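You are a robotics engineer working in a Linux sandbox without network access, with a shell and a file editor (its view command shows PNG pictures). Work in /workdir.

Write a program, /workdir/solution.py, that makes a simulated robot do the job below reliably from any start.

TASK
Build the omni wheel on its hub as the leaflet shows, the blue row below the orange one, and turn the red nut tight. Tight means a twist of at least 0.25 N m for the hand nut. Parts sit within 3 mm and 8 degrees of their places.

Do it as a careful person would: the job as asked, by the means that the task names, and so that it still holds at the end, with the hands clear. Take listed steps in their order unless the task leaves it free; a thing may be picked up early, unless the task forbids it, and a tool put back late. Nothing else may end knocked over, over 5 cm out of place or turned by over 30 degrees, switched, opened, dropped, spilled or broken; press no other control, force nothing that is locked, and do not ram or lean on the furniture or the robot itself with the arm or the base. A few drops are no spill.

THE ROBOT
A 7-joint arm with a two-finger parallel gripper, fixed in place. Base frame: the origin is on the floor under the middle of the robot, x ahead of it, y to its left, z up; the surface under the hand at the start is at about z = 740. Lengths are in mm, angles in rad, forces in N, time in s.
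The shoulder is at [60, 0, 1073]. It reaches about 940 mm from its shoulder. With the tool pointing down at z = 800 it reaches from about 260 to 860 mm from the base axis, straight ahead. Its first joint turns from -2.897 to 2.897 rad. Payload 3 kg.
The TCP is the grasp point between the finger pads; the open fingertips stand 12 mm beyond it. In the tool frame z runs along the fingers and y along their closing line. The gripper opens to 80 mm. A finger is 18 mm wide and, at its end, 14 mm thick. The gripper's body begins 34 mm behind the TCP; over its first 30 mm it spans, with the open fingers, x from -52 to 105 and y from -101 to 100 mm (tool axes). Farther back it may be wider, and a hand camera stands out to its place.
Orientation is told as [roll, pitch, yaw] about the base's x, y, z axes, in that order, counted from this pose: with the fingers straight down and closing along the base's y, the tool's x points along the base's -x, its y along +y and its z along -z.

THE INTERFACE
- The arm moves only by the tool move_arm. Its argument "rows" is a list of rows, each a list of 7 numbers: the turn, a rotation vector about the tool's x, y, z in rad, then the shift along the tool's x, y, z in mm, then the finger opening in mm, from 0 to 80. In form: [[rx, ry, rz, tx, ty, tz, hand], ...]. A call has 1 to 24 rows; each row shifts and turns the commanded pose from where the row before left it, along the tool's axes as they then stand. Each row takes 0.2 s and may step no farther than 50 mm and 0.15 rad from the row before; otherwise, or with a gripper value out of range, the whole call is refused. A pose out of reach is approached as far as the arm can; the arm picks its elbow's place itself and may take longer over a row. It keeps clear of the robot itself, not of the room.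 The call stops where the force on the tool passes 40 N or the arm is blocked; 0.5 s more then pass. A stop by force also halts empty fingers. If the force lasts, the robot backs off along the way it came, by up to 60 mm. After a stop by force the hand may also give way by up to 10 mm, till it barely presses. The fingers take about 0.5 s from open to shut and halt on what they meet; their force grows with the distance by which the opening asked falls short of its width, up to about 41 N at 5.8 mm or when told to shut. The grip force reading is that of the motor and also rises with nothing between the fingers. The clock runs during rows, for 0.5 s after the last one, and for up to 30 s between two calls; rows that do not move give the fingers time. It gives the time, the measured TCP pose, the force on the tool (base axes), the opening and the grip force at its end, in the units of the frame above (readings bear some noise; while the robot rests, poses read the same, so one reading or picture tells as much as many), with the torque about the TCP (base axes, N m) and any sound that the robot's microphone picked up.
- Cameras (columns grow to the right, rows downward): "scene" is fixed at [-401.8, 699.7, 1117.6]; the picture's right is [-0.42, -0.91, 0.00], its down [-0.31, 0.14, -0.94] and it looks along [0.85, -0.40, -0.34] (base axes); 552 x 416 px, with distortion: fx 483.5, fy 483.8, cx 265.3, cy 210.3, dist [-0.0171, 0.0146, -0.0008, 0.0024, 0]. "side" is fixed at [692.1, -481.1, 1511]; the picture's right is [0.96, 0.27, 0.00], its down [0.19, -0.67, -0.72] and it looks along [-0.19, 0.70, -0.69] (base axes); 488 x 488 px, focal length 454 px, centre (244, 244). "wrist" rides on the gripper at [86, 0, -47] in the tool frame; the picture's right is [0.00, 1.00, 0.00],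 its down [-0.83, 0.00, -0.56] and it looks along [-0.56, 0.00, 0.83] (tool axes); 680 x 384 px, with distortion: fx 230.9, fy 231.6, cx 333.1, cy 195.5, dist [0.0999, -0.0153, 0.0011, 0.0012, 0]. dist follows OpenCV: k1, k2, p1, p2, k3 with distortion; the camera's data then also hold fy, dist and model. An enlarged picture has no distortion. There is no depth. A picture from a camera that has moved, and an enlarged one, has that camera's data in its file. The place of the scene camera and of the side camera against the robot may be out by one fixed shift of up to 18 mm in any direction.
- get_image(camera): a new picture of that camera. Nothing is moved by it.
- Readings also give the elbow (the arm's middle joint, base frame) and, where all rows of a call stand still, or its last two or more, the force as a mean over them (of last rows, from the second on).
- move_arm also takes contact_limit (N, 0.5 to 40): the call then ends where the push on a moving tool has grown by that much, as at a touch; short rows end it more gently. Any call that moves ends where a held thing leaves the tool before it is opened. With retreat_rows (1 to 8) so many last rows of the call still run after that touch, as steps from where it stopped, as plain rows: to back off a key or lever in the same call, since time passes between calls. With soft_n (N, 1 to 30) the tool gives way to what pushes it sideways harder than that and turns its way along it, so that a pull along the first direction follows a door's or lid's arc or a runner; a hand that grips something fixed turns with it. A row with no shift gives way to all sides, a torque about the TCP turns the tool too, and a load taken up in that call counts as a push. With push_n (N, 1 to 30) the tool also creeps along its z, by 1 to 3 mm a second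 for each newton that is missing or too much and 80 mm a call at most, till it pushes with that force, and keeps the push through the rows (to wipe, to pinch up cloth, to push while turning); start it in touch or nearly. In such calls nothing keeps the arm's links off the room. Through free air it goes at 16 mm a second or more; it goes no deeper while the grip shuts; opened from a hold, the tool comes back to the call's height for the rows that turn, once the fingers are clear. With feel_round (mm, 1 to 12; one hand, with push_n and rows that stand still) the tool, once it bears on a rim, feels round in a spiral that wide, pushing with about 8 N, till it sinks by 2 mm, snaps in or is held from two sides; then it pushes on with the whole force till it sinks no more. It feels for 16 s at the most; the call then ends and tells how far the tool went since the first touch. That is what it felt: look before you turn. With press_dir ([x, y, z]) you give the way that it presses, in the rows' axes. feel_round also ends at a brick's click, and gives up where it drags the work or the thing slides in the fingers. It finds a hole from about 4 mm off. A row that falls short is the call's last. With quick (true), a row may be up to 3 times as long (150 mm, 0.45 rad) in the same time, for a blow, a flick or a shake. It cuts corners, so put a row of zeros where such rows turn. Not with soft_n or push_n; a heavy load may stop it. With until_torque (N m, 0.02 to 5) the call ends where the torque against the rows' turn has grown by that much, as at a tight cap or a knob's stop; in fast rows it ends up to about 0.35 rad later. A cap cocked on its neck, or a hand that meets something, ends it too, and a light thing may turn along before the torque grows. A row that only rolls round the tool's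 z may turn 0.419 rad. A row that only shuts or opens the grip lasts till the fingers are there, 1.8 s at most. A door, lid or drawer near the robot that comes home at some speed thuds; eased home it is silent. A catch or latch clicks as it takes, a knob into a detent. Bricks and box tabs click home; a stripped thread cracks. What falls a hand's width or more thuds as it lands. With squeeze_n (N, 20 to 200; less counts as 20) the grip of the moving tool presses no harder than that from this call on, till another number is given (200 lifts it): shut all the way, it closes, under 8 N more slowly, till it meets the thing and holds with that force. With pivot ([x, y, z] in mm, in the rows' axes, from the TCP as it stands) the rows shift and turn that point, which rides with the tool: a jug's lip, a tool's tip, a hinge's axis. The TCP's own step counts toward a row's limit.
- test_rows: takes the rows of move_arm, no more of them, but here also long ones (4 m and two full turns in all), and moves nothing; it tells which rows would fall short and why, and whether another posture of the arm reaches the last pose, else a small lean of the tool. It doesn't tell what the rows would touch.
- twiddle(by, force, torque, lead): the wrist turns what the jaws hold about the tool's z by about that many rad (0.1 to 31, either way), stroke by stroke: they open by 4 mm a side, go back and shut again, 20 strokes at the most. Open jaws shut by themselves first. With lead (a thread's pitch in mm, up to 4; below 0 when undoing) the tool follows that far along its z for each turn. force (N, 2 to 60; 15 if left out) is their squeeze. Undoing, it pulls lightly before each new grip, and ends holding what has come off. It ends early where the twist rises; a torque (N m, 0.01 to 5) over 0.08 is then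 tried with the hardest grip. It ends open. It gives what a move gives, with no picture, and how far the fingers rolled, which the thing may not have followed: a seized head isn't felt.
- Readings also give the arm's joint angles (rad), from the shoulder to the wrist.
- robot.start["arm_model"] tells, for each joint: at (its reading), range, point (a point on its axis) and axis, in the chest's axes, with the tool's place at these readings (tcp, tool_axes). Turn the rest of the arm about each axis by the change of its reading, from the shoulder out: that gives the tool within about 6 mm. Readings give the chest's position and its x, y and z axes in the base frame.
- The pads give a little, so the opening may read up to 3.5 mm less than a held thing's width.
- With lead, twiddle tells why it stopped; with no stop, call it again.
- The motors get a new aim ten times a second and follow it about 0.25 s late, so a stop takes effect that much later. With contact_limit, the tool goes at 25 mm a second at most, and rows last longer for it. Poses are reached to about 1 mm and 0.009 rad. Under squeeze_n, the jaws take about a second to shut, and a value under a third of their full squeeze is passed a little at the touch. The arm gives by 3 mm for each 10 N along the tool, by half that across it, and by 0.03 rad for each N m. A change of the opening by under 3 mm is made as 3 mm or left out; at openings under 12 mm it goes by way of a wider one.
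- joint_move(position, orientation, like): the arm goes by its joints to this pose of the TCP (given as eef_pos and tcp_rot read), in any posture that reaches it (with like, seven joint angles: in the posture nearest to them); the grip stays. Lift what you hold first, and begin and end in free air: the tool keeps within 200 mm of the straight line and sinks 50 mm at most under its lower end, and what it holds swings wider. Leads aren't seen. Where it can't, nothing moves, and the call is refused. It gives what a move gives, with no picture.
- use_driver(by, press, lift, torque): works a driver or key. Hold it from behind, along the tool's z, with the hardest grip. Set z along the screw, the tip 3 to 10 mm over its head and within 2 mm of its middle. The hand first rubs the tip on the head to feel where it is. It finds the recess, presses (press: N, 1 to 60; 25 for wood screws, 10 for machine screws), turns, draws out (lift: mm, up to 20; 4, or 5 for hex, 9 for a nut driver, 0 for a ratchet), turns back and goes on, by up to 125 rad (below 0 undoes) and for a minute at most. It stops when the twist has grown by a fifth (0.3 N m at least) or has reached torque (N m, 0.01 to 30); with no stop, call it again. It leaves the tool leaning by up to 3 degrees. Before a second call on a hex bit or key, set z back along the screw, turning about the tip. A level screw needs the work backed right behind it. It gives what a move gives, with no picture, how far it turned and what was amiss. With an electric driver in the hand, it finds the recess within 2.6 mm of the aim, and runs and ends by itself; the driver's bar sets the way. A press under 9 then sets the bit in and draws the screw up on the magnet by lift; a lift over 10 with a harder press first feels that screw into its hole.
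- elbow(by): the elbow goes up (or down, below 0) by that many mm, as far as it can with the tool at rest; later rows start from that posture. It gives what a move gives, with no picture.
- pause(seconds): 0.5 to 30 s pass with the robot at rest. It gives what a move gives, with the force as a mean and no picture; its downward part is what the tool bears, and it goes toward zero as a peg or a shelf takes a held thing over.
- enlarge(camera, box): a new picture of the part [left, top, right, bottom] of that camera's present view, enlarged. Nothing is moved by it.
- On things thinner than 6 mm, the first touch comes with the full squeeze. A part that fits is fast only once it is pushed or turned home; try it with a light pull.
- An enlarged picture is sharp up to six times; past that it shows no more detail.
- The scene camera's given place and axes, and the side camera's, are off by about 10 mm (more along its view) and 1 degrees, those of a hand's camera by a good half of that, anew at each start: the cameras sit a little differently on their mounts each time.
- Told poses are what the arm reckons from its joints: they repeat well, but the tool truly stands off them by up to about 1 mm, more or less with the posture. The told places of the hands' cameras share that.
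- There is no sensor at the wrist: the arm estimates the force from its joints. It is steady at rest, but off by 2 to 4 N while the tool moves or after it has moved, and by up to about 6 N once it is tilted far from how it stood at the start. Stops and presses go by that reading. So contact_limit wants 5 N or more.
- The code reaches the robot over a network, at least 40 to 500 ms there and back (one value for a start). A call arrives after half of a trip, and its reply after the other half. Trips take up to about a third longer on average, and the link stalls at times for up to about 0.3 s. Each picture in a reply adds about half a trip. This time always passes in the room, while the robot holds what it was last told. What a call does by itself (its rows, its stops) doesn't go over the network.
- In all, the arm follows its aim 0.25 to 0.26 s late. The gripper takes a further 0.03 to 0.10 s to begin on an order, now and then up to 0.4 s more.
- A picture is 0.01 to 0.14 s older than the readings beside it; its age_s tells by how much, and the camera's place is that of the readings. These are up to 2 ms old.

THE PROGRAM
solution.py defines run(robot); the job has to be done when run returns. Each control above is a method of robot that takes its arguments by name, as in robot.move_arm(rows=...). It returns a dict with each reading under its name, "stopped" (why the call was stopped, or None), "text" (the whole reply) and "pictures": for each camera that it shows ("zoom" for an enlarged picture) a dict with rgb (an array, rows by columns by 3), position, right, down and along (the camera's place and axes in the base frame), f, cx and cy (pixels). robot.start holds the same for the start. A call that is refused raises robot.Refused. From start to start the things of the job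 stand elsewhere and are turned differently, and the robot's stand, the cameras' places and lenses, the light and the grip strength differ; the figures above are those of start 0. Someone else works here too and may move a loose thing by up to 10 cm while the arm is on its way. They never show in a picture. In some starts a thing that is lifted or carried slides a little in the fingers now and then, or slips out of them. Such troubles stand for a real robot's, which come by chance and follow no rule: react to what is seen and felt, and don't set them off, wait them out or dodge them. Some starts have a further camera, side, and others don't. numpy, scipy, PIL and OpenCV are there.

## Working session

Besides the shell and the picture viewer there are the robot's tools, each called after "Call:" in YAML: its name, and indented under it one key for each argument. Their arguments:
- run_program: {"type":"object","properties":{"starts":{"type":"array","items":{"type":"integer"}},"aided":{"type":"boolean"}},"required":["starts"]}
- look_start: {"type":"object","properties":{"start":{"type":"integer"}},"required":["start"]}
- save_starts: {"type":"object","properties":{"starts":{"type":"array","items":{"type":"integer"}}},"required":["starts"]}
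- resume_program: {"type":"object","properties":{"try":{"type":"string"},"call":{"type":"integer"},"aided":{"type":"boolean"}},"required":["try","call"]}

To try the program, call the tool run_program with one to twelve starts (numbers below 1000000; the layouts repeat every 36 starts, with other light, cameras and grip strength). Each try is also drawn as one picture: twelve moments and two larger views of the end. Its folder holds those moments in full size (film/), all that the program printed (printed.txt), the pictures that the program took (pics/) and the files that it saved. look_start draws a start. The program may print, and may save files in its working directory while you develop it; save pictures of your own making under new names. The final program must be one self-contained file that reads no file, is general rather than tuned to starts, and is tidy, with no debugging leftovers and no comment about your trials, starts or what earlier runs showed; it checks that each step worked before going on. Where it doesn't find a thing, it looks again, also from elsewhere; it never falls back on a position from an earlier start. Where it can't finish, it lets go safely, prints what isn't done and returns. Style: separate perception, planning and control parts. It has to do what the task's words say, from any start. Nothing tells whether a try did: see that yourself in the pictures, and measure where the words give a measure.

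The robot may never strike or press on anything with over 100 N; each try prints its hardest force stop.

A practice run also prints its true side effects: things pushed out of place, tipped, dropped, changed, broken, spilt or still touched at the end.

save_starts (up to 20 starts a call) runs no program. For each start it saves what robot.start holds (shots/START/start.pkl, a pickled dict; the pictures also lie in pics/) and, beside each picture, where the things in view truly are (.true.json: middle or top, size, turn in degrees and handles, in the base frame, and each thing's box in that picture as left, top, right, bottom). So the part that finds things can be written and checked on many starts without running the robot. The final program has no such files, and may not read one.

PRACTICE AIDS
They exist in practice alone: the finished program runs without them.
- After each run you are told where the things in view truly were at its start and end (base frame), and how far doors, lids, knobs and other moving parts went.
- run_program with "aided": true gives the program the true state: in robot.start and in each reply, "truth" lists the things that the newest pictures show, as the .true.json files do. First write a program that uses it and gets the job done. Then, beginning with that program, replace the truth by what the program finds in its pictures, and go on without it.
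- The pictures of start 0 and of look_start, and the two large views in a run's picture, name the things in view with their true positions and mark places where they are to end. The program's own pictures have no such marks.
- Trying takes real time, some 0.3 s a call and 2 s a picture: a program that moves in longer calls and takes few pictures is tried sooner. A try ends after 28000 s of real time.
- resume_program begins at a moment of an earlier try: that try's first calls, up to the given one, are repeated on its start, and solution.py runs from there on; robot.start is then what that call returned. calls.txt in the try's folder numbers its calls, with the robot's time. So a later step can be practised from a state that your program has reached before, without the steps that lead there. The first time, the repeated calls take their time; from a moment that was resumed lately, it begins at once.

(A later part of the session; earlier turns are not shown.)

```bash
cd /workdir; cat dev/src/5_job.py
```

```text
# ======================================================================================
# The job
# ======================================================================================

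def surround(thing, margin):
    """Points round a thing, to frame a picture of it."""
    return np.vstack([thing.cloud() + margin * offset for offset in np.vstack([np.eye(3), -np.eye(3)])])


class Bench:
    """Finds things on the bench, picks them up and lays them down."""

    def __init__(self, arm):
        self.arm, self.scene = arm, Scene()
        self.held = None    # the thing in the fingers, in the tool's frame
        self.grasp = None
        self.last_place = {}    # by shape: where to begin a search
        self.setbacks = []      # places where a pick came to nothing

    # ---- Getting about ----

    def way_to(self, goal, opening=None):
        """A clear way that the arm can follow, or None."""
        load = self.held and self.held.cloud()
        route = plan_route(self.scene, self.arm.aim, goal, opening or self.arm.gap, load)
        return route if route and self.arm.can_follow(route) else None

    def go_to_first(self, options, pose_of=lambda option: option, opening_of=lambda option: None):
        """Goes to the pose of the first option that can be reached, and gives that option."""
        if self.arm.is_contorted:
            self.unwind()
        for option in itertools.islice(options, 12):
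            route = self.way_to(pose_of(option), opening_of(option))
            if route:
                self.arm.opening = opening_of(option) or self.arm.opening
                self.arm.move(*route)
                return option
        raise Mishap("there is no clear way")

    def unwind(self):
        """Rises as high as the arm's posture allows, and there goes back to the plain posture."""
        arm, table = self.arm, self.scene.table
        high = survey_poses(table, [bearing(arm.aim.p)])[0]
        for drop, pitch in itertools.product((60, 130, 200), (0.0, 0.3, 0.6, -0.3)):
            turn = from_rotvec(pitch * np.cross(unit((high.p - SHOULDER) * [1, 1, 0]), UP))
            route = self.way_to(Pose(high.p - drop * UP, turn @ arm.aim.R))
            if route:
                arm.move(*route)
                return arm.swing(high)

    def go_and_face(self, point, distance, like=None):
        looks = plan_looks(self.scene, self.arm.camera.mount, point, distance, like or self.arm.aim)
        self.go_to_first(looks, opening_of=lambda _: 80.0)

    def observe(self, point, distance=230.0, like=None):
        """Looks at the point and brings the scene up to date."""
        self.go_and_face(point, distance, like)
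        view = self.arm.look()
        update_scene(self.scene, view)
        return view

    # ---- Taking stock ----

    def survey(self):
        """Finds the fixtures and the loose parts, and calibrates the camera on a plate."""
        scene, camera, views = self.scene, self.arm.camera, []
        for bearings in ((-0.7, 0.0, 0.7, 1.4), (1.05, 0.35, -0.35, -1.05)):
            poses = survey_poses(scene.table, bearings)
            for pose in poses[::-1] if bearing(self.arm.aim.p) > 0.35 else poses:
                self.arm.move(*sweep(self.arm.aim, pose))
                views.append(self.arm.look())
            plates = distinct([plate for view in views for colour in COVER
                               for plate in spot_plates(view, scene, colour)], 60)
            if not plates:
                continue
            camera.table_colour = table_colour(views, plates)
            for view in views:
                view.refresh()
            scene.leaflet = find_leaflet(views, scene.table, 14.0)
            scene.base = spot_base(views, scene)
            if scene.leaflet and scene.base:
                break
        if not (plates and scene.base):
            raise GiveUp("the hub and its plates aren't in sight")
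        views += self.calibrate_on(plates)
        for view in views:
            view.refresh()
        scene.leaflet = find_leaflet(views, scene.table, 4.0) or scene.leaflet
        scene.base = spot_base(views, scene) or scene.base
        scene.rack = spot_rack(views, scene)
        self.find_hub()
        for view in views:
            update_scene(scene, view, 750.0)
        for thing in [scene.base, scene.rack, *scene.loose]:
            if thing is not None and (thing.shape is not ROLLER or thing.quality > 0.92):
                scene.landmarks += list(thing.cloud()[::5])

    def calibrate_on(self, plates):
        """Measures the camera's mount and the table's height. Gives the wide views taken for it."""
        arm, scene = self.arm, self.scene
        plate, poses = plan_calibration(scene, plates)
        views, closeups = [], []
        for pose in poses:
            self.go_to_first([pose])
            if len(views) < 2:
                views.append(arm.look())
                plate = min(spot_plates(views[-1], scene, plate.shape.shade) or [plate],
                            key=lambda rough, near=plate: flat_distance(rough.pose.p, near.pose.p))
            closeups.append((plate, arm.zoom(surround(plate, 20))))
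        sightings = sight_plate(closeups) if closeups else []
        if len(sightings) < 4:
            raise Mishap("the camera couldn't be calibrated")
        plate = calibrate(arm.camera, sightings, scene.table)
        if max(np.linalg.norm(thing.pose.p - plate.pose.p) for thing in sightings) > 3:
            raise Mishap("the plate moved while the camera was calibrated on it")
        reach = plate.shape.height + 12
        arm.opening = 28.0
        arm.move(Pose(plate.pose.p + (reach + 14) * UP, arm.aim.R))
        felt = arm.press(8.0)
        table = arm.pose.p[2] - reach
        arm.move(arm.aim.raised(40))
        if not felt or abs(table - scene.table) > 6:
            raise Mishap("the plate wasn't felt where it was seen")
        scene.table = table
        calibrate(arm.camera, sightings, table)
        return views

    def find_hub(self):
        """Measures the hub from straight above, till two views agree."""
        scene, found = self.scene, []
        for turn in (0.0, 1.2, 0.6, -0.6, 1.8):
            scene.hub = Thing(HUB, scene.base.pose.raised(FLANGE_HEIGHT))
            flange = scene.hub.pose.p
            self.go_and_face(flange, 230, leaning(flange, bearing(flange) + turn, 0.42))
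            if not found:
                view = self.arm.look()
                scene.base = spot_base([view], scene) or scene.base
            hub = locate_hub(scene.base, self.arm.zoom(surround(scene.hub, 10)))
            for other in found:
                turned = wrap(other.pose.yaw - hub.pose.yaw, SECTOR)
                if (flat_distance(hub.pose.p, other.pose.p) < 1.5 and abs(turned) < 1.5 * DEG
                        and min(hub.quality, other.quality) > 0.5):
                    hub.pose = Pose.level(*(hub.pose.p + other.pose.p) / 2, hub.pose.yaw + turned / 2)
                    scene.hub, scene.base.pose.p[:2] = hub, hub.pose.p[:2]
                    return update_scene(scene, view)
            found.append(hub)
        raise Mishap("the hub couldn't be measured")

    def lying(self, shape):
        return [thing for thing in self.scene.loose if thing.shape is shape]

    def search(self, is_done, near):
        """Looks over the table from close by, beginning at near, until is_done says so."""
        for point, like in plan_search(self.scene, near):
            if is_done():
                break
            try:
                self.observe(point, 270.0, like)
            except Mishap:
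                self.back_off()
        return is_done()

    # ---- Picking up and laying down ----

    def pick(self, thing):
        """Looks at the thing twice on the way in, grasps and lifts it. Gives False if it is gone."""
        arm, scene, shape = self.arm, self.scene, thing.shape
        self.last_place[shape] = thing.pose.p
        self.setbacks.append(thing.pose.p)
        first = next(plan_grasps(scene, thing, arm.aim), None)
        overview = self.observe(thing.pose.p, like=first and thing.pose @ first.hand)
        if thing not in scene.loose or thing.shape is not shape:
            return False
        for _ in range(3):
            grasp = self.go_to_first(plan_grasps(scene, thing, arm.aim),
                                     lambda g: (thing.pose @ g.hand).along(z=-APPROACH),
                                     lambda g: g.opening)
            if not self.measure(thing, [overview, arm.zoom(surround(thing, 10))]):
                self.observe(thing.pose.p, 270.0)
                return False
            room = Room(scene, thing)
            lift = plan_lift(scene, room, thing)
            if lift and np.isfinite(grasp_cost(room, thing, grasp, lift)):
                break
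        else:
            raise Mishap("there is no room for the fingers")
        tool = thing.pose @ grasp.hand
        arm.settle(tool.along(z=-28))
        if arm.feel(tool) > 2.5:
            raise Mishap("the fingers met something")
        arm.fingers(0)
        scene.loose.remove(thing)
        self.grasp, self.held = grasp, Thing(shape, gripped(thing, grasp, arm.pose))
        self.check_grip()
        arm.move(*(Pose(arm.aim.p + shift, arm.aim.R) for shift in lift), step=16.0)
        self.check_grip()
        self.setbacks.pop()
        return True

    def measure(self, thing, views):
        """Fits the thing to the views. If it isn't there, strikes it out and gives False."""
        scene = self.scene
        views = [facing(view, scene, thing.pose.p) for view in views]
        found = locate(thing, views, scene)
        if found.quality < 0.45 or np.linalg.norm(found.pose.p - thing.pose.p) > 12:
            scene.loose.remove(thing)
            return False
        thing.become(found)
        if scene.rack and flat_distance(thing.pose.p, scene.rack.pose.p) < 170:
            rack = locate_rack(scene.rack.pose, [view.without(thing.solids()) for view in views], 3.0)
            scene.rack = rack if rack.quality > 0.4 else scene.rack
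        return True

    def check_grip(self):
        least = self.grasp.width - 5 if self.grasp.final else 9.0
        if not least < self.arm.gap < self.grasp.width + (1.5 if self.grasp.final else 8):
            raise Mishap(f"the grip isn't right (gap {self.arm.gap:.1f} mm)")

    def look_at_held(self, also=()):
        """Measures where the thing sits in the fingers. Gives the view, which shows also too."""
        self.check_grip()
        points = self.arm.pose.apply(surround(self.held, 4))
        view = self.arm.zoom(np.vstack([points, *also]))
        found = locate_held(self.held, view)
        if found.quality < 0.35:
            raise Mishap("the part can't be made out in the fingers")
        self.held = replace(found, pose=in_hand(found.shape, found.pose))
        return view

    def carried(self):
        """The held thing in the base frame."""
        return Thing(self.held.shape, self.arm.pose @ self.held.pose)

    def release(self, spare):
        """Opens the fingers by a little, and draws them back along the tool."""
        arm, thing = self.arm, self.carried()
        arm.fingers(arm.gap + spare)
        self.held = self.grasp = None
        arm.move(arm.aim.along(z=-APPROACH), step=15.0)
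        return thing

    def set_down(self):
        """Lays the held thing on a free spot, and looks where it has come to lie."""
        arm, scene = self.arm, self.scene
        for _ in range(3):
            tool = self.go_to_first(plan_set_downs(scene, self.held, arm.aim, arm.gap + 12),
                                    lambda pose: pose.raised(35))
            self.check_grip()
            short = arm.feel(tool.raised(0.5), 10.0)
            self.check_grip()
            if short < 7:
                break
            scene.taken.append((tool @ self.held.pose).p)
            arm.move(tool.raised(50))
        thing = self.release(12.0)
        self.last_place[thing.shape] = thing.pose.p
        scene.loose.append(replace(thing, quality=0.9, view=None))
        self.observe(thing.pose.p)

    def back_off(self):
        """After a mishap: lets go of nothing, but gets the hand up into free air."""
        arm = self.arm
        if self.held:
            arm.fingers(0)
        if self.held and arm.gap < 8:
            self.last_place[self.held.shape] = standing(arm.pose, self.scene.table).p
            self.held = self.grasp = None
        rise = self.scene.table + 130 - arm.aim.p[2]
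        if rise > 0:
            clear = arm.aim.raised(25) if self.held else arm.aim.along(z=-25)
            arm.follow([clear, at_ease(clear.raised(max(0, rise - 25)))], 15.0)

    def recover(self):
        """Gets the hand clear and empty, and looks again where the mishap was."""
        place = standing(self.arm.pose, self.scene.table).p
        for _ in range(3):
            try:
                self.back_off()
                if self.held:
                    self.grasp = replace(self.grasp, width=self.arm.gap, final=False)
                    self.set_down()
                return self.observe(place, 270.0)
            except Mishap as mishap:
                print(f"Trying again: {mishap}.")
        if self.held:
            raise GiveUp("there is nowhere to lay the part down")

    def promising(self, shape):
        """The things of this shape that haven't failed twice, the nearest to the hub first."""
        hub = self.scene.hub.pose.p
        return sorted((thing for thing in self.lying(shape) if sum(
            flat_distance(thing.pose.p, place) < 20 for place in self.setbacks) < 2),
            key=lambda thing: flat_distance(thing.pose.p, hub))

    def fetch(self, shape):
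        """Gets a thing of this shape into a final grasp, by way of a free spot if need be."""
        scene = self.scene
        for _ in range(6):
            near = self.last_place.get(shape, scene.base.pose.p)
            if not self.search(lambda: self.promising(shape), near):
                self.setbacks.clear()
            things = self.promising(shape)
            if not things:
                raise GiveUp("the part can't be found")
            if self.pick(next((t for t in things if is_handy(scene, t, self.arm.aim)), things[0])):
                if self.grasp.final:
                    return
                self.set_down()
        raise Mishap("the part can't be got into the right grip")

    def let_go(self):
        """Ends with the hand empty, if it can be emptied safely, and clear of everything."""
        for step in [self.recover] * bool(self.held) + [self.back_off]:
            with contextlib.suppress(GiveUp, Mishap, self.arm.robot.Refused):
                step()


def gripped(thing, grasp, tool):
    """The thing in the tool's frame once the jaws have shut, which centres it between them."""
    planned, found = grasp.hand.inv(), tool.inv() @ thing.pose
    return in_hand(thing.shape, Pose([found.p[0], planned.p[1], found.p[2]], planned.R))


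def in_hand(shape, pose):
    """The pose in the tool's frame; a roller, being round, is taken to have its top toward the hand."""
    return upright(pose, -UP) if shape is ROLLER else pose


class Assembly:
    """Puts the parts on the hub."""

    def __init__(self, bench):
        self.bench, self.arm, self.scene = bench, bench.arm, bench.scene
        self.plates = []    # those on the hub, from the lowest up
        self.row = {}       # the rollers in the top carrier, by slot
        self.unsure = False  # whether the row has to be looked at before work on it goes on

    def retry(self, step, *arguments, tries=8):
        for _ in range(tries):
            try:
                return step(*arguments)
            except Mishap as mishap:
                print(f"Trying again: {mishap}.")
                self.bench.recover()
        raise GiveUp("it went wrong too often")

    def take_stock(self):
        bench, scene = self.bench, self.scene
        for attempt in range(3, 0, -1):
            try:
                bench.survey()
                break
            except Mishap as mishap:
                if attempt == 1:
                    raise
                print(f"Trying again: {mishap}.")
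                bench.back_off()
        for plate in [thing for thing in scene.loose if thing.shape.radius > 50]:
            if plate.range > 300:
                bench.observe(plate.pose.p)
        bench.search(lambda: len(bench.lying(ROLLER)) >= 12 and all(
            bench.lying(shape) for shape in (NUT, *CARRIER.values(), *COVER.values())), scene.hub.pose.p)

    def clear_hub(self):
        """Moves away what the wheel would be in the way of. The nearest rollers go first anyway."""
        scene, hub = self.scene, self.scene.hub.pose.p
        for _ in range(10):
            near = sorted((thing for thing in scene.loose if thing.shape is not CARRIER["blue"]
                           and flat_distance(thing.pose.p, hub) < 170 + thing.shape.radius),
                          key=lambda thing: flat_distance(thing.pose.p, hub))
            early = [thing for thing in near if thing.shape is ROLLER][:5]
            for covered in near:
                wheel = wheel_room(scene, 23.0 if covered in early else 45.0)
                if not is_handy(scene, covered, self.arm.aim, [wheel]) and any(
                        plan_grasps(scene, covered, self.arm.aim)):
                    break
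            else:
                return
            if self.bench.pick(covered):
                self.bench.set_down()

    # ---- Plates ----

    def stack_top(self):
        """The pose of the hub at the height where the next part lies."""
        return self.scene.hub.pose.raised(sum(plate.shape.height for plate in self.plates))

    def place_for(self, shape):
        """A plate's pose on the hub. A cover must lie as its carrier does, to pass the rollers."""
        top = self.stack_top()
        yaw = top.yaw - shape.hole_phase
        if shape in COVER.values():
            yaw += wrap(self.plates[-1].pose.yaw - yaw, SECTOR)
        return Pose.level(*top.p, yaw)

    def hover(self, place):
        """Brings the held part just over the hub's top. Gives its pose on the hub and that height."""
        bench = self.bench
        bench.look_at_held()
        rise = self.scene.hub.pose.p[2] + SHAFT_LENGTH + 6 - place.p[2]
        place = bench.go_to_first(plan_threadings(self.scene, place, bench.held, self.arm.aim),
                                  lambda pose: (pose @ bench.held.pose.inv()).raised(rise + 14))
        bench.look_at_held()
        self.arm.settle((place @ bench.held.pose.inv()).raised(rise))
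        return place

    def thread_plate(self, shape):
        """Lets the plate down the hub, as far as the hand can follow. Gives its place."""
        bench, arm = self.bench, self.arm
        bench.fetch(shape)
        place = self.hover(self.place_for(shape))
        for turn in (0.0, 0.02, -0.02, 0.04, -0.04):
            if turn:
                bench.look_at_held()
            tool = lowest_over_hub(self.scene, place.turned("z", turn) @ bench.held.pose.inv())
            if turn:
                arm.move(standing(tool, arm.pose.p[2] + 4))
            short = arm.feel(tool, 12.0)
            bench.check_grip()
            if short < 3.0:
                bench.release(9.0)
                return place
        arm.move(standing(arm.aim, self.scene.hub.pose.p[2] + SHAFT_LENGTH + 35), step=10.0)
        raise Mishap("the plate doesn't go down the hub")

    def sight_on_hub(self, shape, place):
        """The part as it sits on the hub, or None; and its views, from aslant and from above."""
        scene, top, views = self.scene, self.stack_top().p, []
        room = Thing(shape, place)
        frame = np.vstack([surround(room, 20), room.cloud() + 25 * UP])
        scene.mounted.append(room)
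        try:
            for turn, pitch in ((1.2, 0.0), (0.3, 0.42)):
                self.bench.go_and_face(top, 200.0, leaning(top, bearing(top) + turn, pitch))
                views.append(self.arm.zoom(frame))
        finally:
            scene.mounted.remove(room)
        rollers = solids_of(self.row.values()) if shape in CARRIER.values() else []
        found = locate_on_hub(shape, place, [view.without(rollers) for view in views], scene)
        return found if found.quality > 0.4 and found.pose.p[2] > place.p[2] - 4 else None, views

    def see_home(self, shape, place):
        """Like sight_on_hub, but presses a plate down that has stuck on the hexagon."""
        for force in (10.0, 25.0, None):
            plate, views = self.sight_on_hub(shape, place)
            if (plate is None or is_home(plate, place) or not force
                    or plate.pose.p[2] > self.scene.hub.pose.p[2] + HEX_LENGTH - 3):
                return plate, views
            self.press_home(Thing(shape, place), force)

    def mount_plate(self, shape):
        """Puts the plate on the hub, unless it has fallen onto it, and sees it home."""
        place = self.place_for(shape)
        plate = None if self.bench.lying(shape) else self.see_home(shape, place)[0]
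        if plate is None:
            place = self.thread_plate(shape)
            plate = self.see_home(shape, place)[0]
        if plate is None:
            raise Mishap("the plate isn't on the hub")
        if not is_home(plate, place):
            self.scene.loose.append(plate)
            raise Mishap("the plate is caught on the hub")
        plate.pose = Pose.level(*plate.pose.p, plate.pose.yaw)
        self.scene.mounted.append(plate)
        self.plates.append(plate)
        self.row = {}

    def press_home(self, plate, force):
        """Pushes on the plate's core with the fingertips, one on each side of the hub."""
        arm, top = self.arm, plate.pose.p + plate.shape.height * UP
        tool = lowest_over_hub(self.scene, leaning(top + 11 * UP, bearing(top) + np.pi / 4))
        self.bench.go_to_first([standing(tool, self.scene.hub.pose.p[2] + SHAFT_LENGTH + 25)],
                               opening_of=lambda _: 35.0)
        arm.feel(tool, force)
        arm.move(tool.raised(APPROACH))

    # ---- Rollers ----

    def bare_carrier(self, view, roller=None):
        """The view without what stands on the top carrier."""
        return view.without(self.scene.hub.solids()[:2] + solids_of([*self.row.values(), roller]))

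    def remeasure(self, view):
        """Follows the top carrier, which has some play on the hub."""
        carrier = self.plates[-1]
        found = fit_pose(carrier.shape, carrier.pose, [view], (1, 1, 0.5, 0.002, 0.002, 0.04))
        if found.quality < 0.55:
            raise Mishap("the carrier has moved")
        carrier.pose = found.pose

    def lower_roller(self, slot, shift):
        """Lowers the held roller, shifted along its axle, into its slots. Gives whether it is in."""
        bench, arm, carrier = self.bench, self.arm, self.plates[-1]
        seat = roller_seat(carrier, slot)
        turn = bench.go_to_first(plan_seatings(self.scene, seat, bench.held, arm.aim),
                                 lambda turn: (seat @ turn @ bench.held.pose.inv()).raised(25))
        frame = surround(Thing(ROLLER, seat), 22)
        view = bench.look_at_held([frame])
        self.remeasure(self.bare_carrier(view, bench.carried()))
        seat = roller_seat(carrier, slot)
        tool = seat.along(x=shift) @ turn @ bench.held.pose.inv()
        arm.settle(tool.raised(14))
        arm.settle(tool.raised(6.5), leeway=0.3)
        arm.feel(tool.raised(1.5), 15.0)
        bench.check_grip()
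        if not is_pushed_down(carrier, seat.p, self.bare_carrier(arm.zoom(frame), bench.carried())):
            return True
        arm.move(arm.aim.raised(25), step=10.0)
        return False

    def mount_roller(self, slot):
        bench, scene = self.bench, self.scene
        bench.fetch(ROLLER)
        bench.look_at_held()
        if not any(self.lower_roller(slot, shift) for shift in (0.0, 1.0, -1.0, 0.0)):
            raise Mishap("the roller doesn't go into its slots")
        roller = bench.release(8.0)
        view = self.arm.zoom(surround(roller, 22))
        self.remeasure(self.bare_carrier(view, roller))
        roller.pose = roller_seat(self.plates[-1], slot)
        if not is_seated(roller.pose, view.without(scene.hub.solids()[:2])):
            raise Mishap("the roller isn't in its slots")
        self.row[slot] = roller
        scene.mounted.append(roller)

    def check_row(self):
        """Sees the carrier home and strikes out rollers that have left their slots. Gives the views."""
        scene, carrier = self.scene, self.plates[-1]
        place = standing(carrier.pose, self.stack_top().p[2] - carrier.shape.height)
        found, views = self.see_home(carrier.shape, place)
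        if found is None or not is_home(found, place):
            raise Mishap("the carrier doesn't lie in its place")
        carrier.pose = Pose.level(*found.pose.p, found.pose.yaw)
        for slot, roller in list(self.row.items()):
            roller.pose = roller_seat(carrier, slot)
            if not is_seated(roller.pose, views[-1], from_above=True):
                scene.mounted.remove(self.row.pop(slot))
        return views

    def inspect_row(self):
        """Takes off the wheel any roller that isn't known to be seated."""
        for _ in range(4):
            strays = spot_strays(self.check_row()[::-1], self.scene, self.stack_top().p[2])
            known = [thing for thing in self.scene.loose if thing.shape is ROLLER and any(
                np.linalg.norm(thing.pose.p - stray.pose.p) < 20 for stray in strays)]
            self.scene.loose[:] = [thing for thing in self.scene.loose if thing not in known] + strays
            on_top = [thing for thing in strays if thing.pose.p[2] > self.scene.hub.pose.p[2] - 8]
            if not on_top:
                return
            if self.bench.pick(max(on_top, key=lambda thing: thing.pose.p[2])):
                self.bench.set_down()
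        raise Mishap("a roller lies amiss on the wheel")

    def fill_row(self):
        if self.unsure:
            self.inspect_row()
        self.unsure = True
        for slot in range(6):
            if slot not in self.row:
                self.mount_roller(slot)
        self.inspect_row()
        if len(self.row) < 6:
            raise Mishap("a roller has left its slots")

    def mount_row(self):
        self.unsure = False
        self.retry(self.fill_row, tries=12)

    # ---- The nut ----

    def mount_nut(self):
        bench, arm = self.bench, self.arm
        bench.fetch(NUT)
        top = self.scene.hub.pose.p[2] + SHAFT_LENGTH
        place = self.hover(self.stack_top())
        tool = standing(place, top - 6) @ bench.held.pose.inv()
        arm.feel(tool, 6.0)
        print("nut", (arm.pose @ bench.held.pose).p - self.scene.hub.pose.p)
        for _ in range(4):
            text = arm.twiddle(by=31, force=20, torque=0.4, lead=THREAD_PITCH)
            print(text, (arm.pose @ bench.held.pose).p - self.scene.hub.pose.p)
            arm.zoom(arm.pose.apply(surround(bench.held, 10)))
            if (arm.pose @ bench.held.pose).p[2] < place.p[2] + 1.0:
                break
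        bench.release(10.0)
        self.sight_on_hub(NUT, place)

    def steps(self):
        def plate(shape):
            return lambda: self.retry(self.mount_plate, shape)

        return [("finding the parts", self.take_stock),
                ("making room round the hub", lambda: self.retry(self.clear_hub)),
                ("the blue carrier", plate(CARRIER["blue"])),
                ("the blue row's rollers", self.mount_row),
                ("the blue cover", plate(COVER["blue"])),
                ("the orange carrier", plate(CARRIER["orange"])),
                ("the orange row's rollers", self.mount_row),
                ("the orange cover", plate(COVER["orange"])),
                ("the red nut", lambda: self.retry(self.mount_nut))]


def run(robot):
    bench = Bench(Arm(robot))
    steps = Assembly(bench).steps()
    for done, (name, step) in enumerate(steps):
        try:
            step()
        except (GiveUp, Mishap, robot.Refused) as reason:
            print(f"Stopped at {name}: {reason}.")
            print("Not done: " + ", ".join(name for name, _ in steps[done:]) + ".")
            break
    else:
        print("The wheel is built and its nut is tight.")
    bench.let_go()
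```

```bash
cd /workdir; cat dev/src/1_model.py
```

```text
"""Builds the omni wheel on its hub in the leaflet's order and turns the nut tight.

Blue carrier, six rollers, blue cover, orange carrier, six rollers, orange cover, red nut.
The file has five parts: the models of the things, perception, planning, control, and the job.
Lengths are in mm, angles in rad, and poses in the base frame unless said otherwise.
"""
import contextlib
import copy
import functools
import heapq
import itertools
from dataclasses import dataclass, field, replace

import cv2
import numpy as np
from scipy.optimize import least_squares
from scipy.spatial import ConvexHull
from scipy.spatial.transform import Rotation

# ======================================================================================
# Models: geometry, and the shapes of the things
# ======================================================================================

UP = np.array([0.0, 0.0, 1.0])
FINGERS_DOWN = np.diag([-1.0, 1.0, -1.0])
SECTOR = np.pi / 3
DEG = np.pi / 180

TABLE_GUESS = 740.0
PLATE_RADIUS = 74.4
CORE_WIDTH = 58.2                  # across the flats between a plate's spokes
NECK_RADIUS, NECK_WIDTH = 40.5, 13.5
SLOT_RADIUS, SLOT_SINK = 65.0, 2.7  # a seated roller's axis: from the hub, below the carrier's top
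ROLLER_RADIUS = 10.9
FLANGE_HEIGHT = 34.0               # over the table
HEX_LENGTH, SHAFT_LENGTH = 40.5, 63.3  # over the flange
THREAD_PITCH = 1.5
LEAFLET_WIDTH, LEAFLET_HEIGHT = 420.0, 270.0

SHOULDER = np.array([60.0, 0.0, 1073.0])
UPPER_ARM, FOREARM, WRIST_BACK, WRIST_OFFSET = 326.6, 392.8, 207.0, 88.0


def rot(axis, angle):
    """The matrix of a turn about "x", "y" or "z"."""
    i, j = {"x": (1, 2), "y": (2, 0), "z": (0, 1)}[axis]
    matrix = np.eye(3)
    matrix[i, i] = matrix[j, j] = np.cos(angle)
    matrix[j, i], matrix[i, j] = np.sin(angle), -np.sin(angle)
    return matrix


def from_rotvec(vector):
    return Rotation.from_rotvec(vector).as_matrix()


def to_rotvec(matrix):
    return Rotation.from_matrix(matrix).as_rotvec()


def unit(vectors):
    return vectors / np.maximum(np.linalg.norm(vectors, axis=-1, keepdims=True), 1e-9)


def wrap(angle, period=2 * np.pi):
    return (angle + period / 2) % period - period / 2


def both_ways(*values):
    return sorted({sign * value for value in values for sign in (1, -1)}, key=abs)


def flat_distance(a, b):
    return float(np.hypot(a[0] - b[0], a[1] - b[1]))


class Pose:
    """A place p and axes R (as columns)."""

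    def __init__(self, p=(0, 0, 0), R=None):
        self.p = np.array(p, float)
        self.R = np.eye(3) if R is None else np.array(R, float)

    @classmethod
    def level(cls, x, y, z, yaw):
        return cls((x, y, z), rot("z", yaw))

    def __matmul__(self, other):
        return Pose(self.apply(other.p), self.R @ other.R)

    def apply(self, points):
        return np.asarray(points) @ self.R.T + self.p

    def inv(self):
        return Pose(-self.R.T @ self.p, self.R.T)

    def raised(self, height):
        return Pose(self.p + height * UP, self.R)

    def along(self, x=0.0, y=0.0, z=0.0):
        return self @ Pose((x, y, z))

    def turned(self, axis, angle):
        return Pose(self.p, self.R @ rot(axis, angle))

    @property
    def yaw(self):
        return float(np.arctan2(self.R[1, 0], self.R[0, 0]))

    @property
    def tilt(self):
        return float(np.arccos(min(1.0, abs(self.R[2, 2]))))


def regular(count, radius, phase=0.0):
    angles = phase + np.arange(count) * 2 * np.pi / count
    return np.c_[np.cos(angles), np.sin(angles)] * np.reshape(radius, (-1, 1))


def hexagon(across_flats, phase=0.0):
    """A hexagon with a flat that faces the angle phase."""
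    return regular(6, across_flats / np.sqrt(3), phase + SECTOR / 2)


def rectangle(half_x, half_y, y=0.0):
    return np.array([[1, -1], [1, 1], [-1, 1], [-1, -1]]) * [half_x, half_y] + [0.0, y]


def at_height(outline, z):
    return np.c_[outline, np.full(len(outline), z)]


def extrude(outline, bottom, top):
    return np.vstack([at_height(outline, bottom), at_height(outline, top)])


def turn_outline(outline, angle):
    return outline @ rot("z", angle)[:2, :2].T


def spoke_from_half(half):
    """Completes a spoke's outline by mirroring it about the spoke's axis, 30 degrees from x."""
    mirrored = turn_outline(np.array(half) * [1, -1], SECTOR)
    return np.vstack([half, mirrored[::-1]])


def finger_boxes(opening):
    """The fingers' tips and roots as pairs of opposite corners, in the tool's frame."""
    boxes = []
    for side in (1, -1):
        for inner, outer, half, back, front in ((0, 14, 9, -10, 12), (2, 26, 10.5, -34, -10)):
            ys = sorted(side * (opening / 2 + y) for y in (inner, outer))
            boxes.append((np.array([-half, ys[0], back]), np.array([half, ys[1], front])))
    return boxes


class Solid:
    """A convex body, as the planes that bound it."""

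    def __init__(self, corners, planes=None):
        self.corners = corners
        if planes is None:
            planes = np.unique(ConvexHull(corners).equations.round(4), axis=0)
        self.planes = planes
        self.low, self.high = corners.min(0), corners.max(0)

    def placed(self, pose):
        normals = self.planes[:, :3] @ pose.R.T
        return Solid(pose.apply(self.corners), np.c_[normals, self.planes[:, 3] - normals @ pose.p])

    def distance(self, points):
        """The least distance of the points from the body, below 0 inside; never too large."""
        return float((points @ self.planes[:, :3].T + self.planes[:, 3]).max(1).min())


class Prism:
    """A thing with a flat top and upright sides, its origin in the middle of its underside.

    rings are the top's outlines, holes running clockwise; shade names the picture channel
    in which the top is brighter than what lies beside it. rest is the origin's height over what
    the thing lies on, and least_seen the number of outline points that a good fit needs.
    """

    def __init__(self, rings, height, shade, solids, period, wall=None, spacing=4.0):
        self.rings, self.height, self.shade, self.period = rings, height, shade, period
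        self.solids = [Solid(corners) for corners in solids]
        self.wall = wall or height
        self.rest, self.least_seen = 0.0, 20
        self.radius = max(np.linalg.norm(ring, axis=1).max() for ring in rings)
        points, tangents = [], []
        for ring in rings:
            for a, b in zip(ring, np.roll(ring, -1, 0)):
                count = max(1, int(round(np.linalg.norm(b - a) / spacing)))
                points += [a + (b - a) * (i + 0.5) / count for i in range(count)]
                tangents += [unit(b - a)] * count
        self.points = at_height(np.array(points), height)
        self.tangents = at_height(np.array(tangents), 0.0)
        self.outward = np.cross(self.tangents, UP)
        self.cloud = np.vstack([self.points, self.points * [1, 1, 0]])

    def contour(self, eye):
        """Edge points, tangents, outward normals, and how wide the side below each shows."""
        facing = (unit(eye - self.points) * self.outward).sum(1)
        return self.points, self.tangents, self.outward, self.wall * np.maximum(facing, 0)


class Barrel:
    """A roller, its origin in its middle and its axle along x."""

    shade, period, rest, height, radius = "dark", np.pi, ROLLER_RADIUS, 0.0, 25.0
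    least_seen = 60

    def __init__(self):
        stations = np.linspace(-18, 18, 15)
        radii = ROLLER_RADIUS - 2.1 * (stations / 18) ** 2
        self.skin = self._revolve(stations, radii, 60)
        self.rings = [np.vstack([np.c_[stations, -radii], np.c_[stations, radii][::-1]])]
        body = self._revolve(stations[::7], radii[::7] + [1.3, 0.5, 1.3], 8)
        axle = self._revolve([-25, 25], [2, 2], 4)
        self.solids = [Solid(body), Solid(axle)]
        self.cloud = np.vstack([self._revolve(stations, radii, 12), axle])

    @staticmethod
    def _revolve(stations, radii, count):
        return np.vstack([np.c_[np.full(count, s), regular(count, r)]
                          for s, r in zip(stations, radii)])

    def contour(self, eye, count=90):
        """The outline as it is seen from eye; see Prism.contour."""
        sight = unit(-eye)
        right = unit(np.cross(sight, [0.1, 0.99, 0.1] if abs(sight[1]) < 0.8 else UP))
        rays = self.skin - eye
        flat = np.c_[rays @ right, rays @ np.cross(sight, right)] / (rays @ sight)[:, None]
        order = cv2.convexHull((flat * 1000).astype(np.float32), returnPoints=False).ravel()
        order = np.r_[order, order[0]]
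        run = np.r_[0, np.cumsum(np.linalg.norm(np.diff(flat[order], axis=0), axis=1))]
        marks = (np.arange(count) + 0.5) * run[-1] / count
        piece = np.searchsorted(run, marks) - 1
        a, b = self.skin[order[piece]], self.skin[order[piece + 1]]
        points = a + (b - a) * ((marks - run[piece]) / np.diff(run)[piece])[:, None]
        outward = unit(np.cross(b - a, points - eye))
        outward *= np.sign((outward * points).sum(1, keepdims=True))
        return points, unit(b - a), outward, np.zeros(count)


class HeldBarrel(Barrel):
    """A roller in the fingers, where the bright end of its pin shows against the barrel."""

    def contour(self, eye, count=90):
        ring = np.c_[np.zeros(24), regular(24, 1.0)]
        pin = 2.0 * ring + [24.7 * np.sign(eye[0]), 0, 0], np.cross(ring, [1, 0, 0]), -ring, np.zeros(24)
        return tuple(np.concatenate(pair) for pair in zip(super().contour(eye, count), pin))


def plate(colour, slotted):
    """A carrier or cover. Its x axis runs through a gap; hole_phase is where its hole has a flat."""
    side = [(29.1, 9.1), (47.65, 19.95)]
    slot = [(62.65, 19.95), (62.65, 25.9), (67.45, 25.9), (67.45, 19.95)]
    rim = [(71.55, 19.95), (69.97, 25.85), (64.5, 37.1)]
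    spoke = spoke_from_half(side + slot * slotted + rim)
    height, hole_phase = (13.6 if slotted else 8.6), (0.0 if colour == "blue" else SECTOR / 2)
    pieces = [hexagon(CORE_WIDTH)] + [turn_outline(spoke_from_half(half), k * SECTOR)
                                      for half in (side, side[1:] + rim) for k in range(6)]
    rings = [np.vstack([turn_outline(spoke, k * SECTOR) for k in range(6)]),
             hexagon(24.5, hole_phase)[::-1]]
    shape = Prism(rings, height, colour, [extrude(p, 0, height) for p in pieces], SECTOR)
    shape.hole_phase = hole_phase
    return shape


ROLLER, HELD_ROLLER = Barrel(), HeldBarrel()
CARRIER = {colour: plate(colour, True) for colour in ("blue", "orange")}
COVER = {colour: plate(colour, False) for colour in ("blue", "orange")}
NUT = Prism([regular(72, 21.28 + 0.62 * np.cos(np.arange(72) * SECTOR)), regular(32, 10.6)[::-1]],
            16.0, "red", [extrude(regular(12, 22.0), 0, 16)], np.pi / 6)
HUB = Prism([hexagon(44.5)], 0.0, "bright",
            [extrude(hexagon(24.2), 0, HEX_LENGTH + 5), extrude(regular(10, 10.3), 0, SHAFT_LENGTH),
             extrude(regular(12, 33.0), -FLANGE_HEIGHT, 0)], SECTOR, wall=0.1, spacing=2.0)
HUB_BASE = Prism([rectangle(44.5, 59.5)], 6.0, "dark", [extrude(rectangle(45, 60), 0, 6.5)], np.pi)
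RAIL_PLACES, RACK_FLOOR = (-90, -45, -22.5, 22.5, 45, 90), 4.0
RAILS = [rectangle(96, 2, y) for y in RAIL_PLACES]
RACK = Prism(RAILS, 21.5, "bright", [extrude(rail, 0, 21.5) for rail in RAILS]
             + [extrude(rectangle(96, 96), 0, RACK_FLOOR)], np.pi, wall=17.0, spacing=8.0)


@dataclass(eq=False)
class Thing:
    """Something that was seen: its shape, its pose and how well the two fit the picture."""
    shape: object
    pose: Pose
    quality: float = 0.0
    view: object = None

    def solids(self):
        return [solid.placed(self.pose) for solid in self.shape.solids]

    def cloud(self):
        return self.pose.apply(self.shape.cloud)

    def become(self, other):
        vars(self).update(vars(other))

    def is_under(self, point):
        """Whether the point lies over the box that bounds the thing."""
        return bool((np.abs(self.pose.inv().apply(point)) < self.shape.cloud.max(0))[:2].all())

    @property
    def range(self):
        """From how far it was seen."""
        return float(np.linalg.norm(self.pose.p - self.view.eye)) if self.view else 0.0


def best_of(things):
    return max(things, key=lambda thing: thing.quality, default=None)


def solids_of(things):
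    return [solid for thing in things if thing is not None for solid in thing.solids()]


@dataclass
class Scene:
    """All that is known of the bench."""
    table: float = TABLE_GUESS
    leaflet: Solid = None
    rack: Thing = None
    base: Thing = None
    hub: Thing = None
    loose: list = field(default_factory=list)
    mounted: list = field(default_factory=list)
    landmarks: list = field(default_factory=list)   # points known to lie on the table
    taken: list = field(default_factory=list)       # spots where something unseen was felt

    def floor(self, point):
        """The height of the table, or of the rack or the hub's base on it, under the point."""
        for fixture, height in ((self.rack, RACK_FLOOR), (self.base, HUB_BASE.height)):
            if fixture is not None and fixture.is_under(point):
                return self.table + height
        return self.table
```

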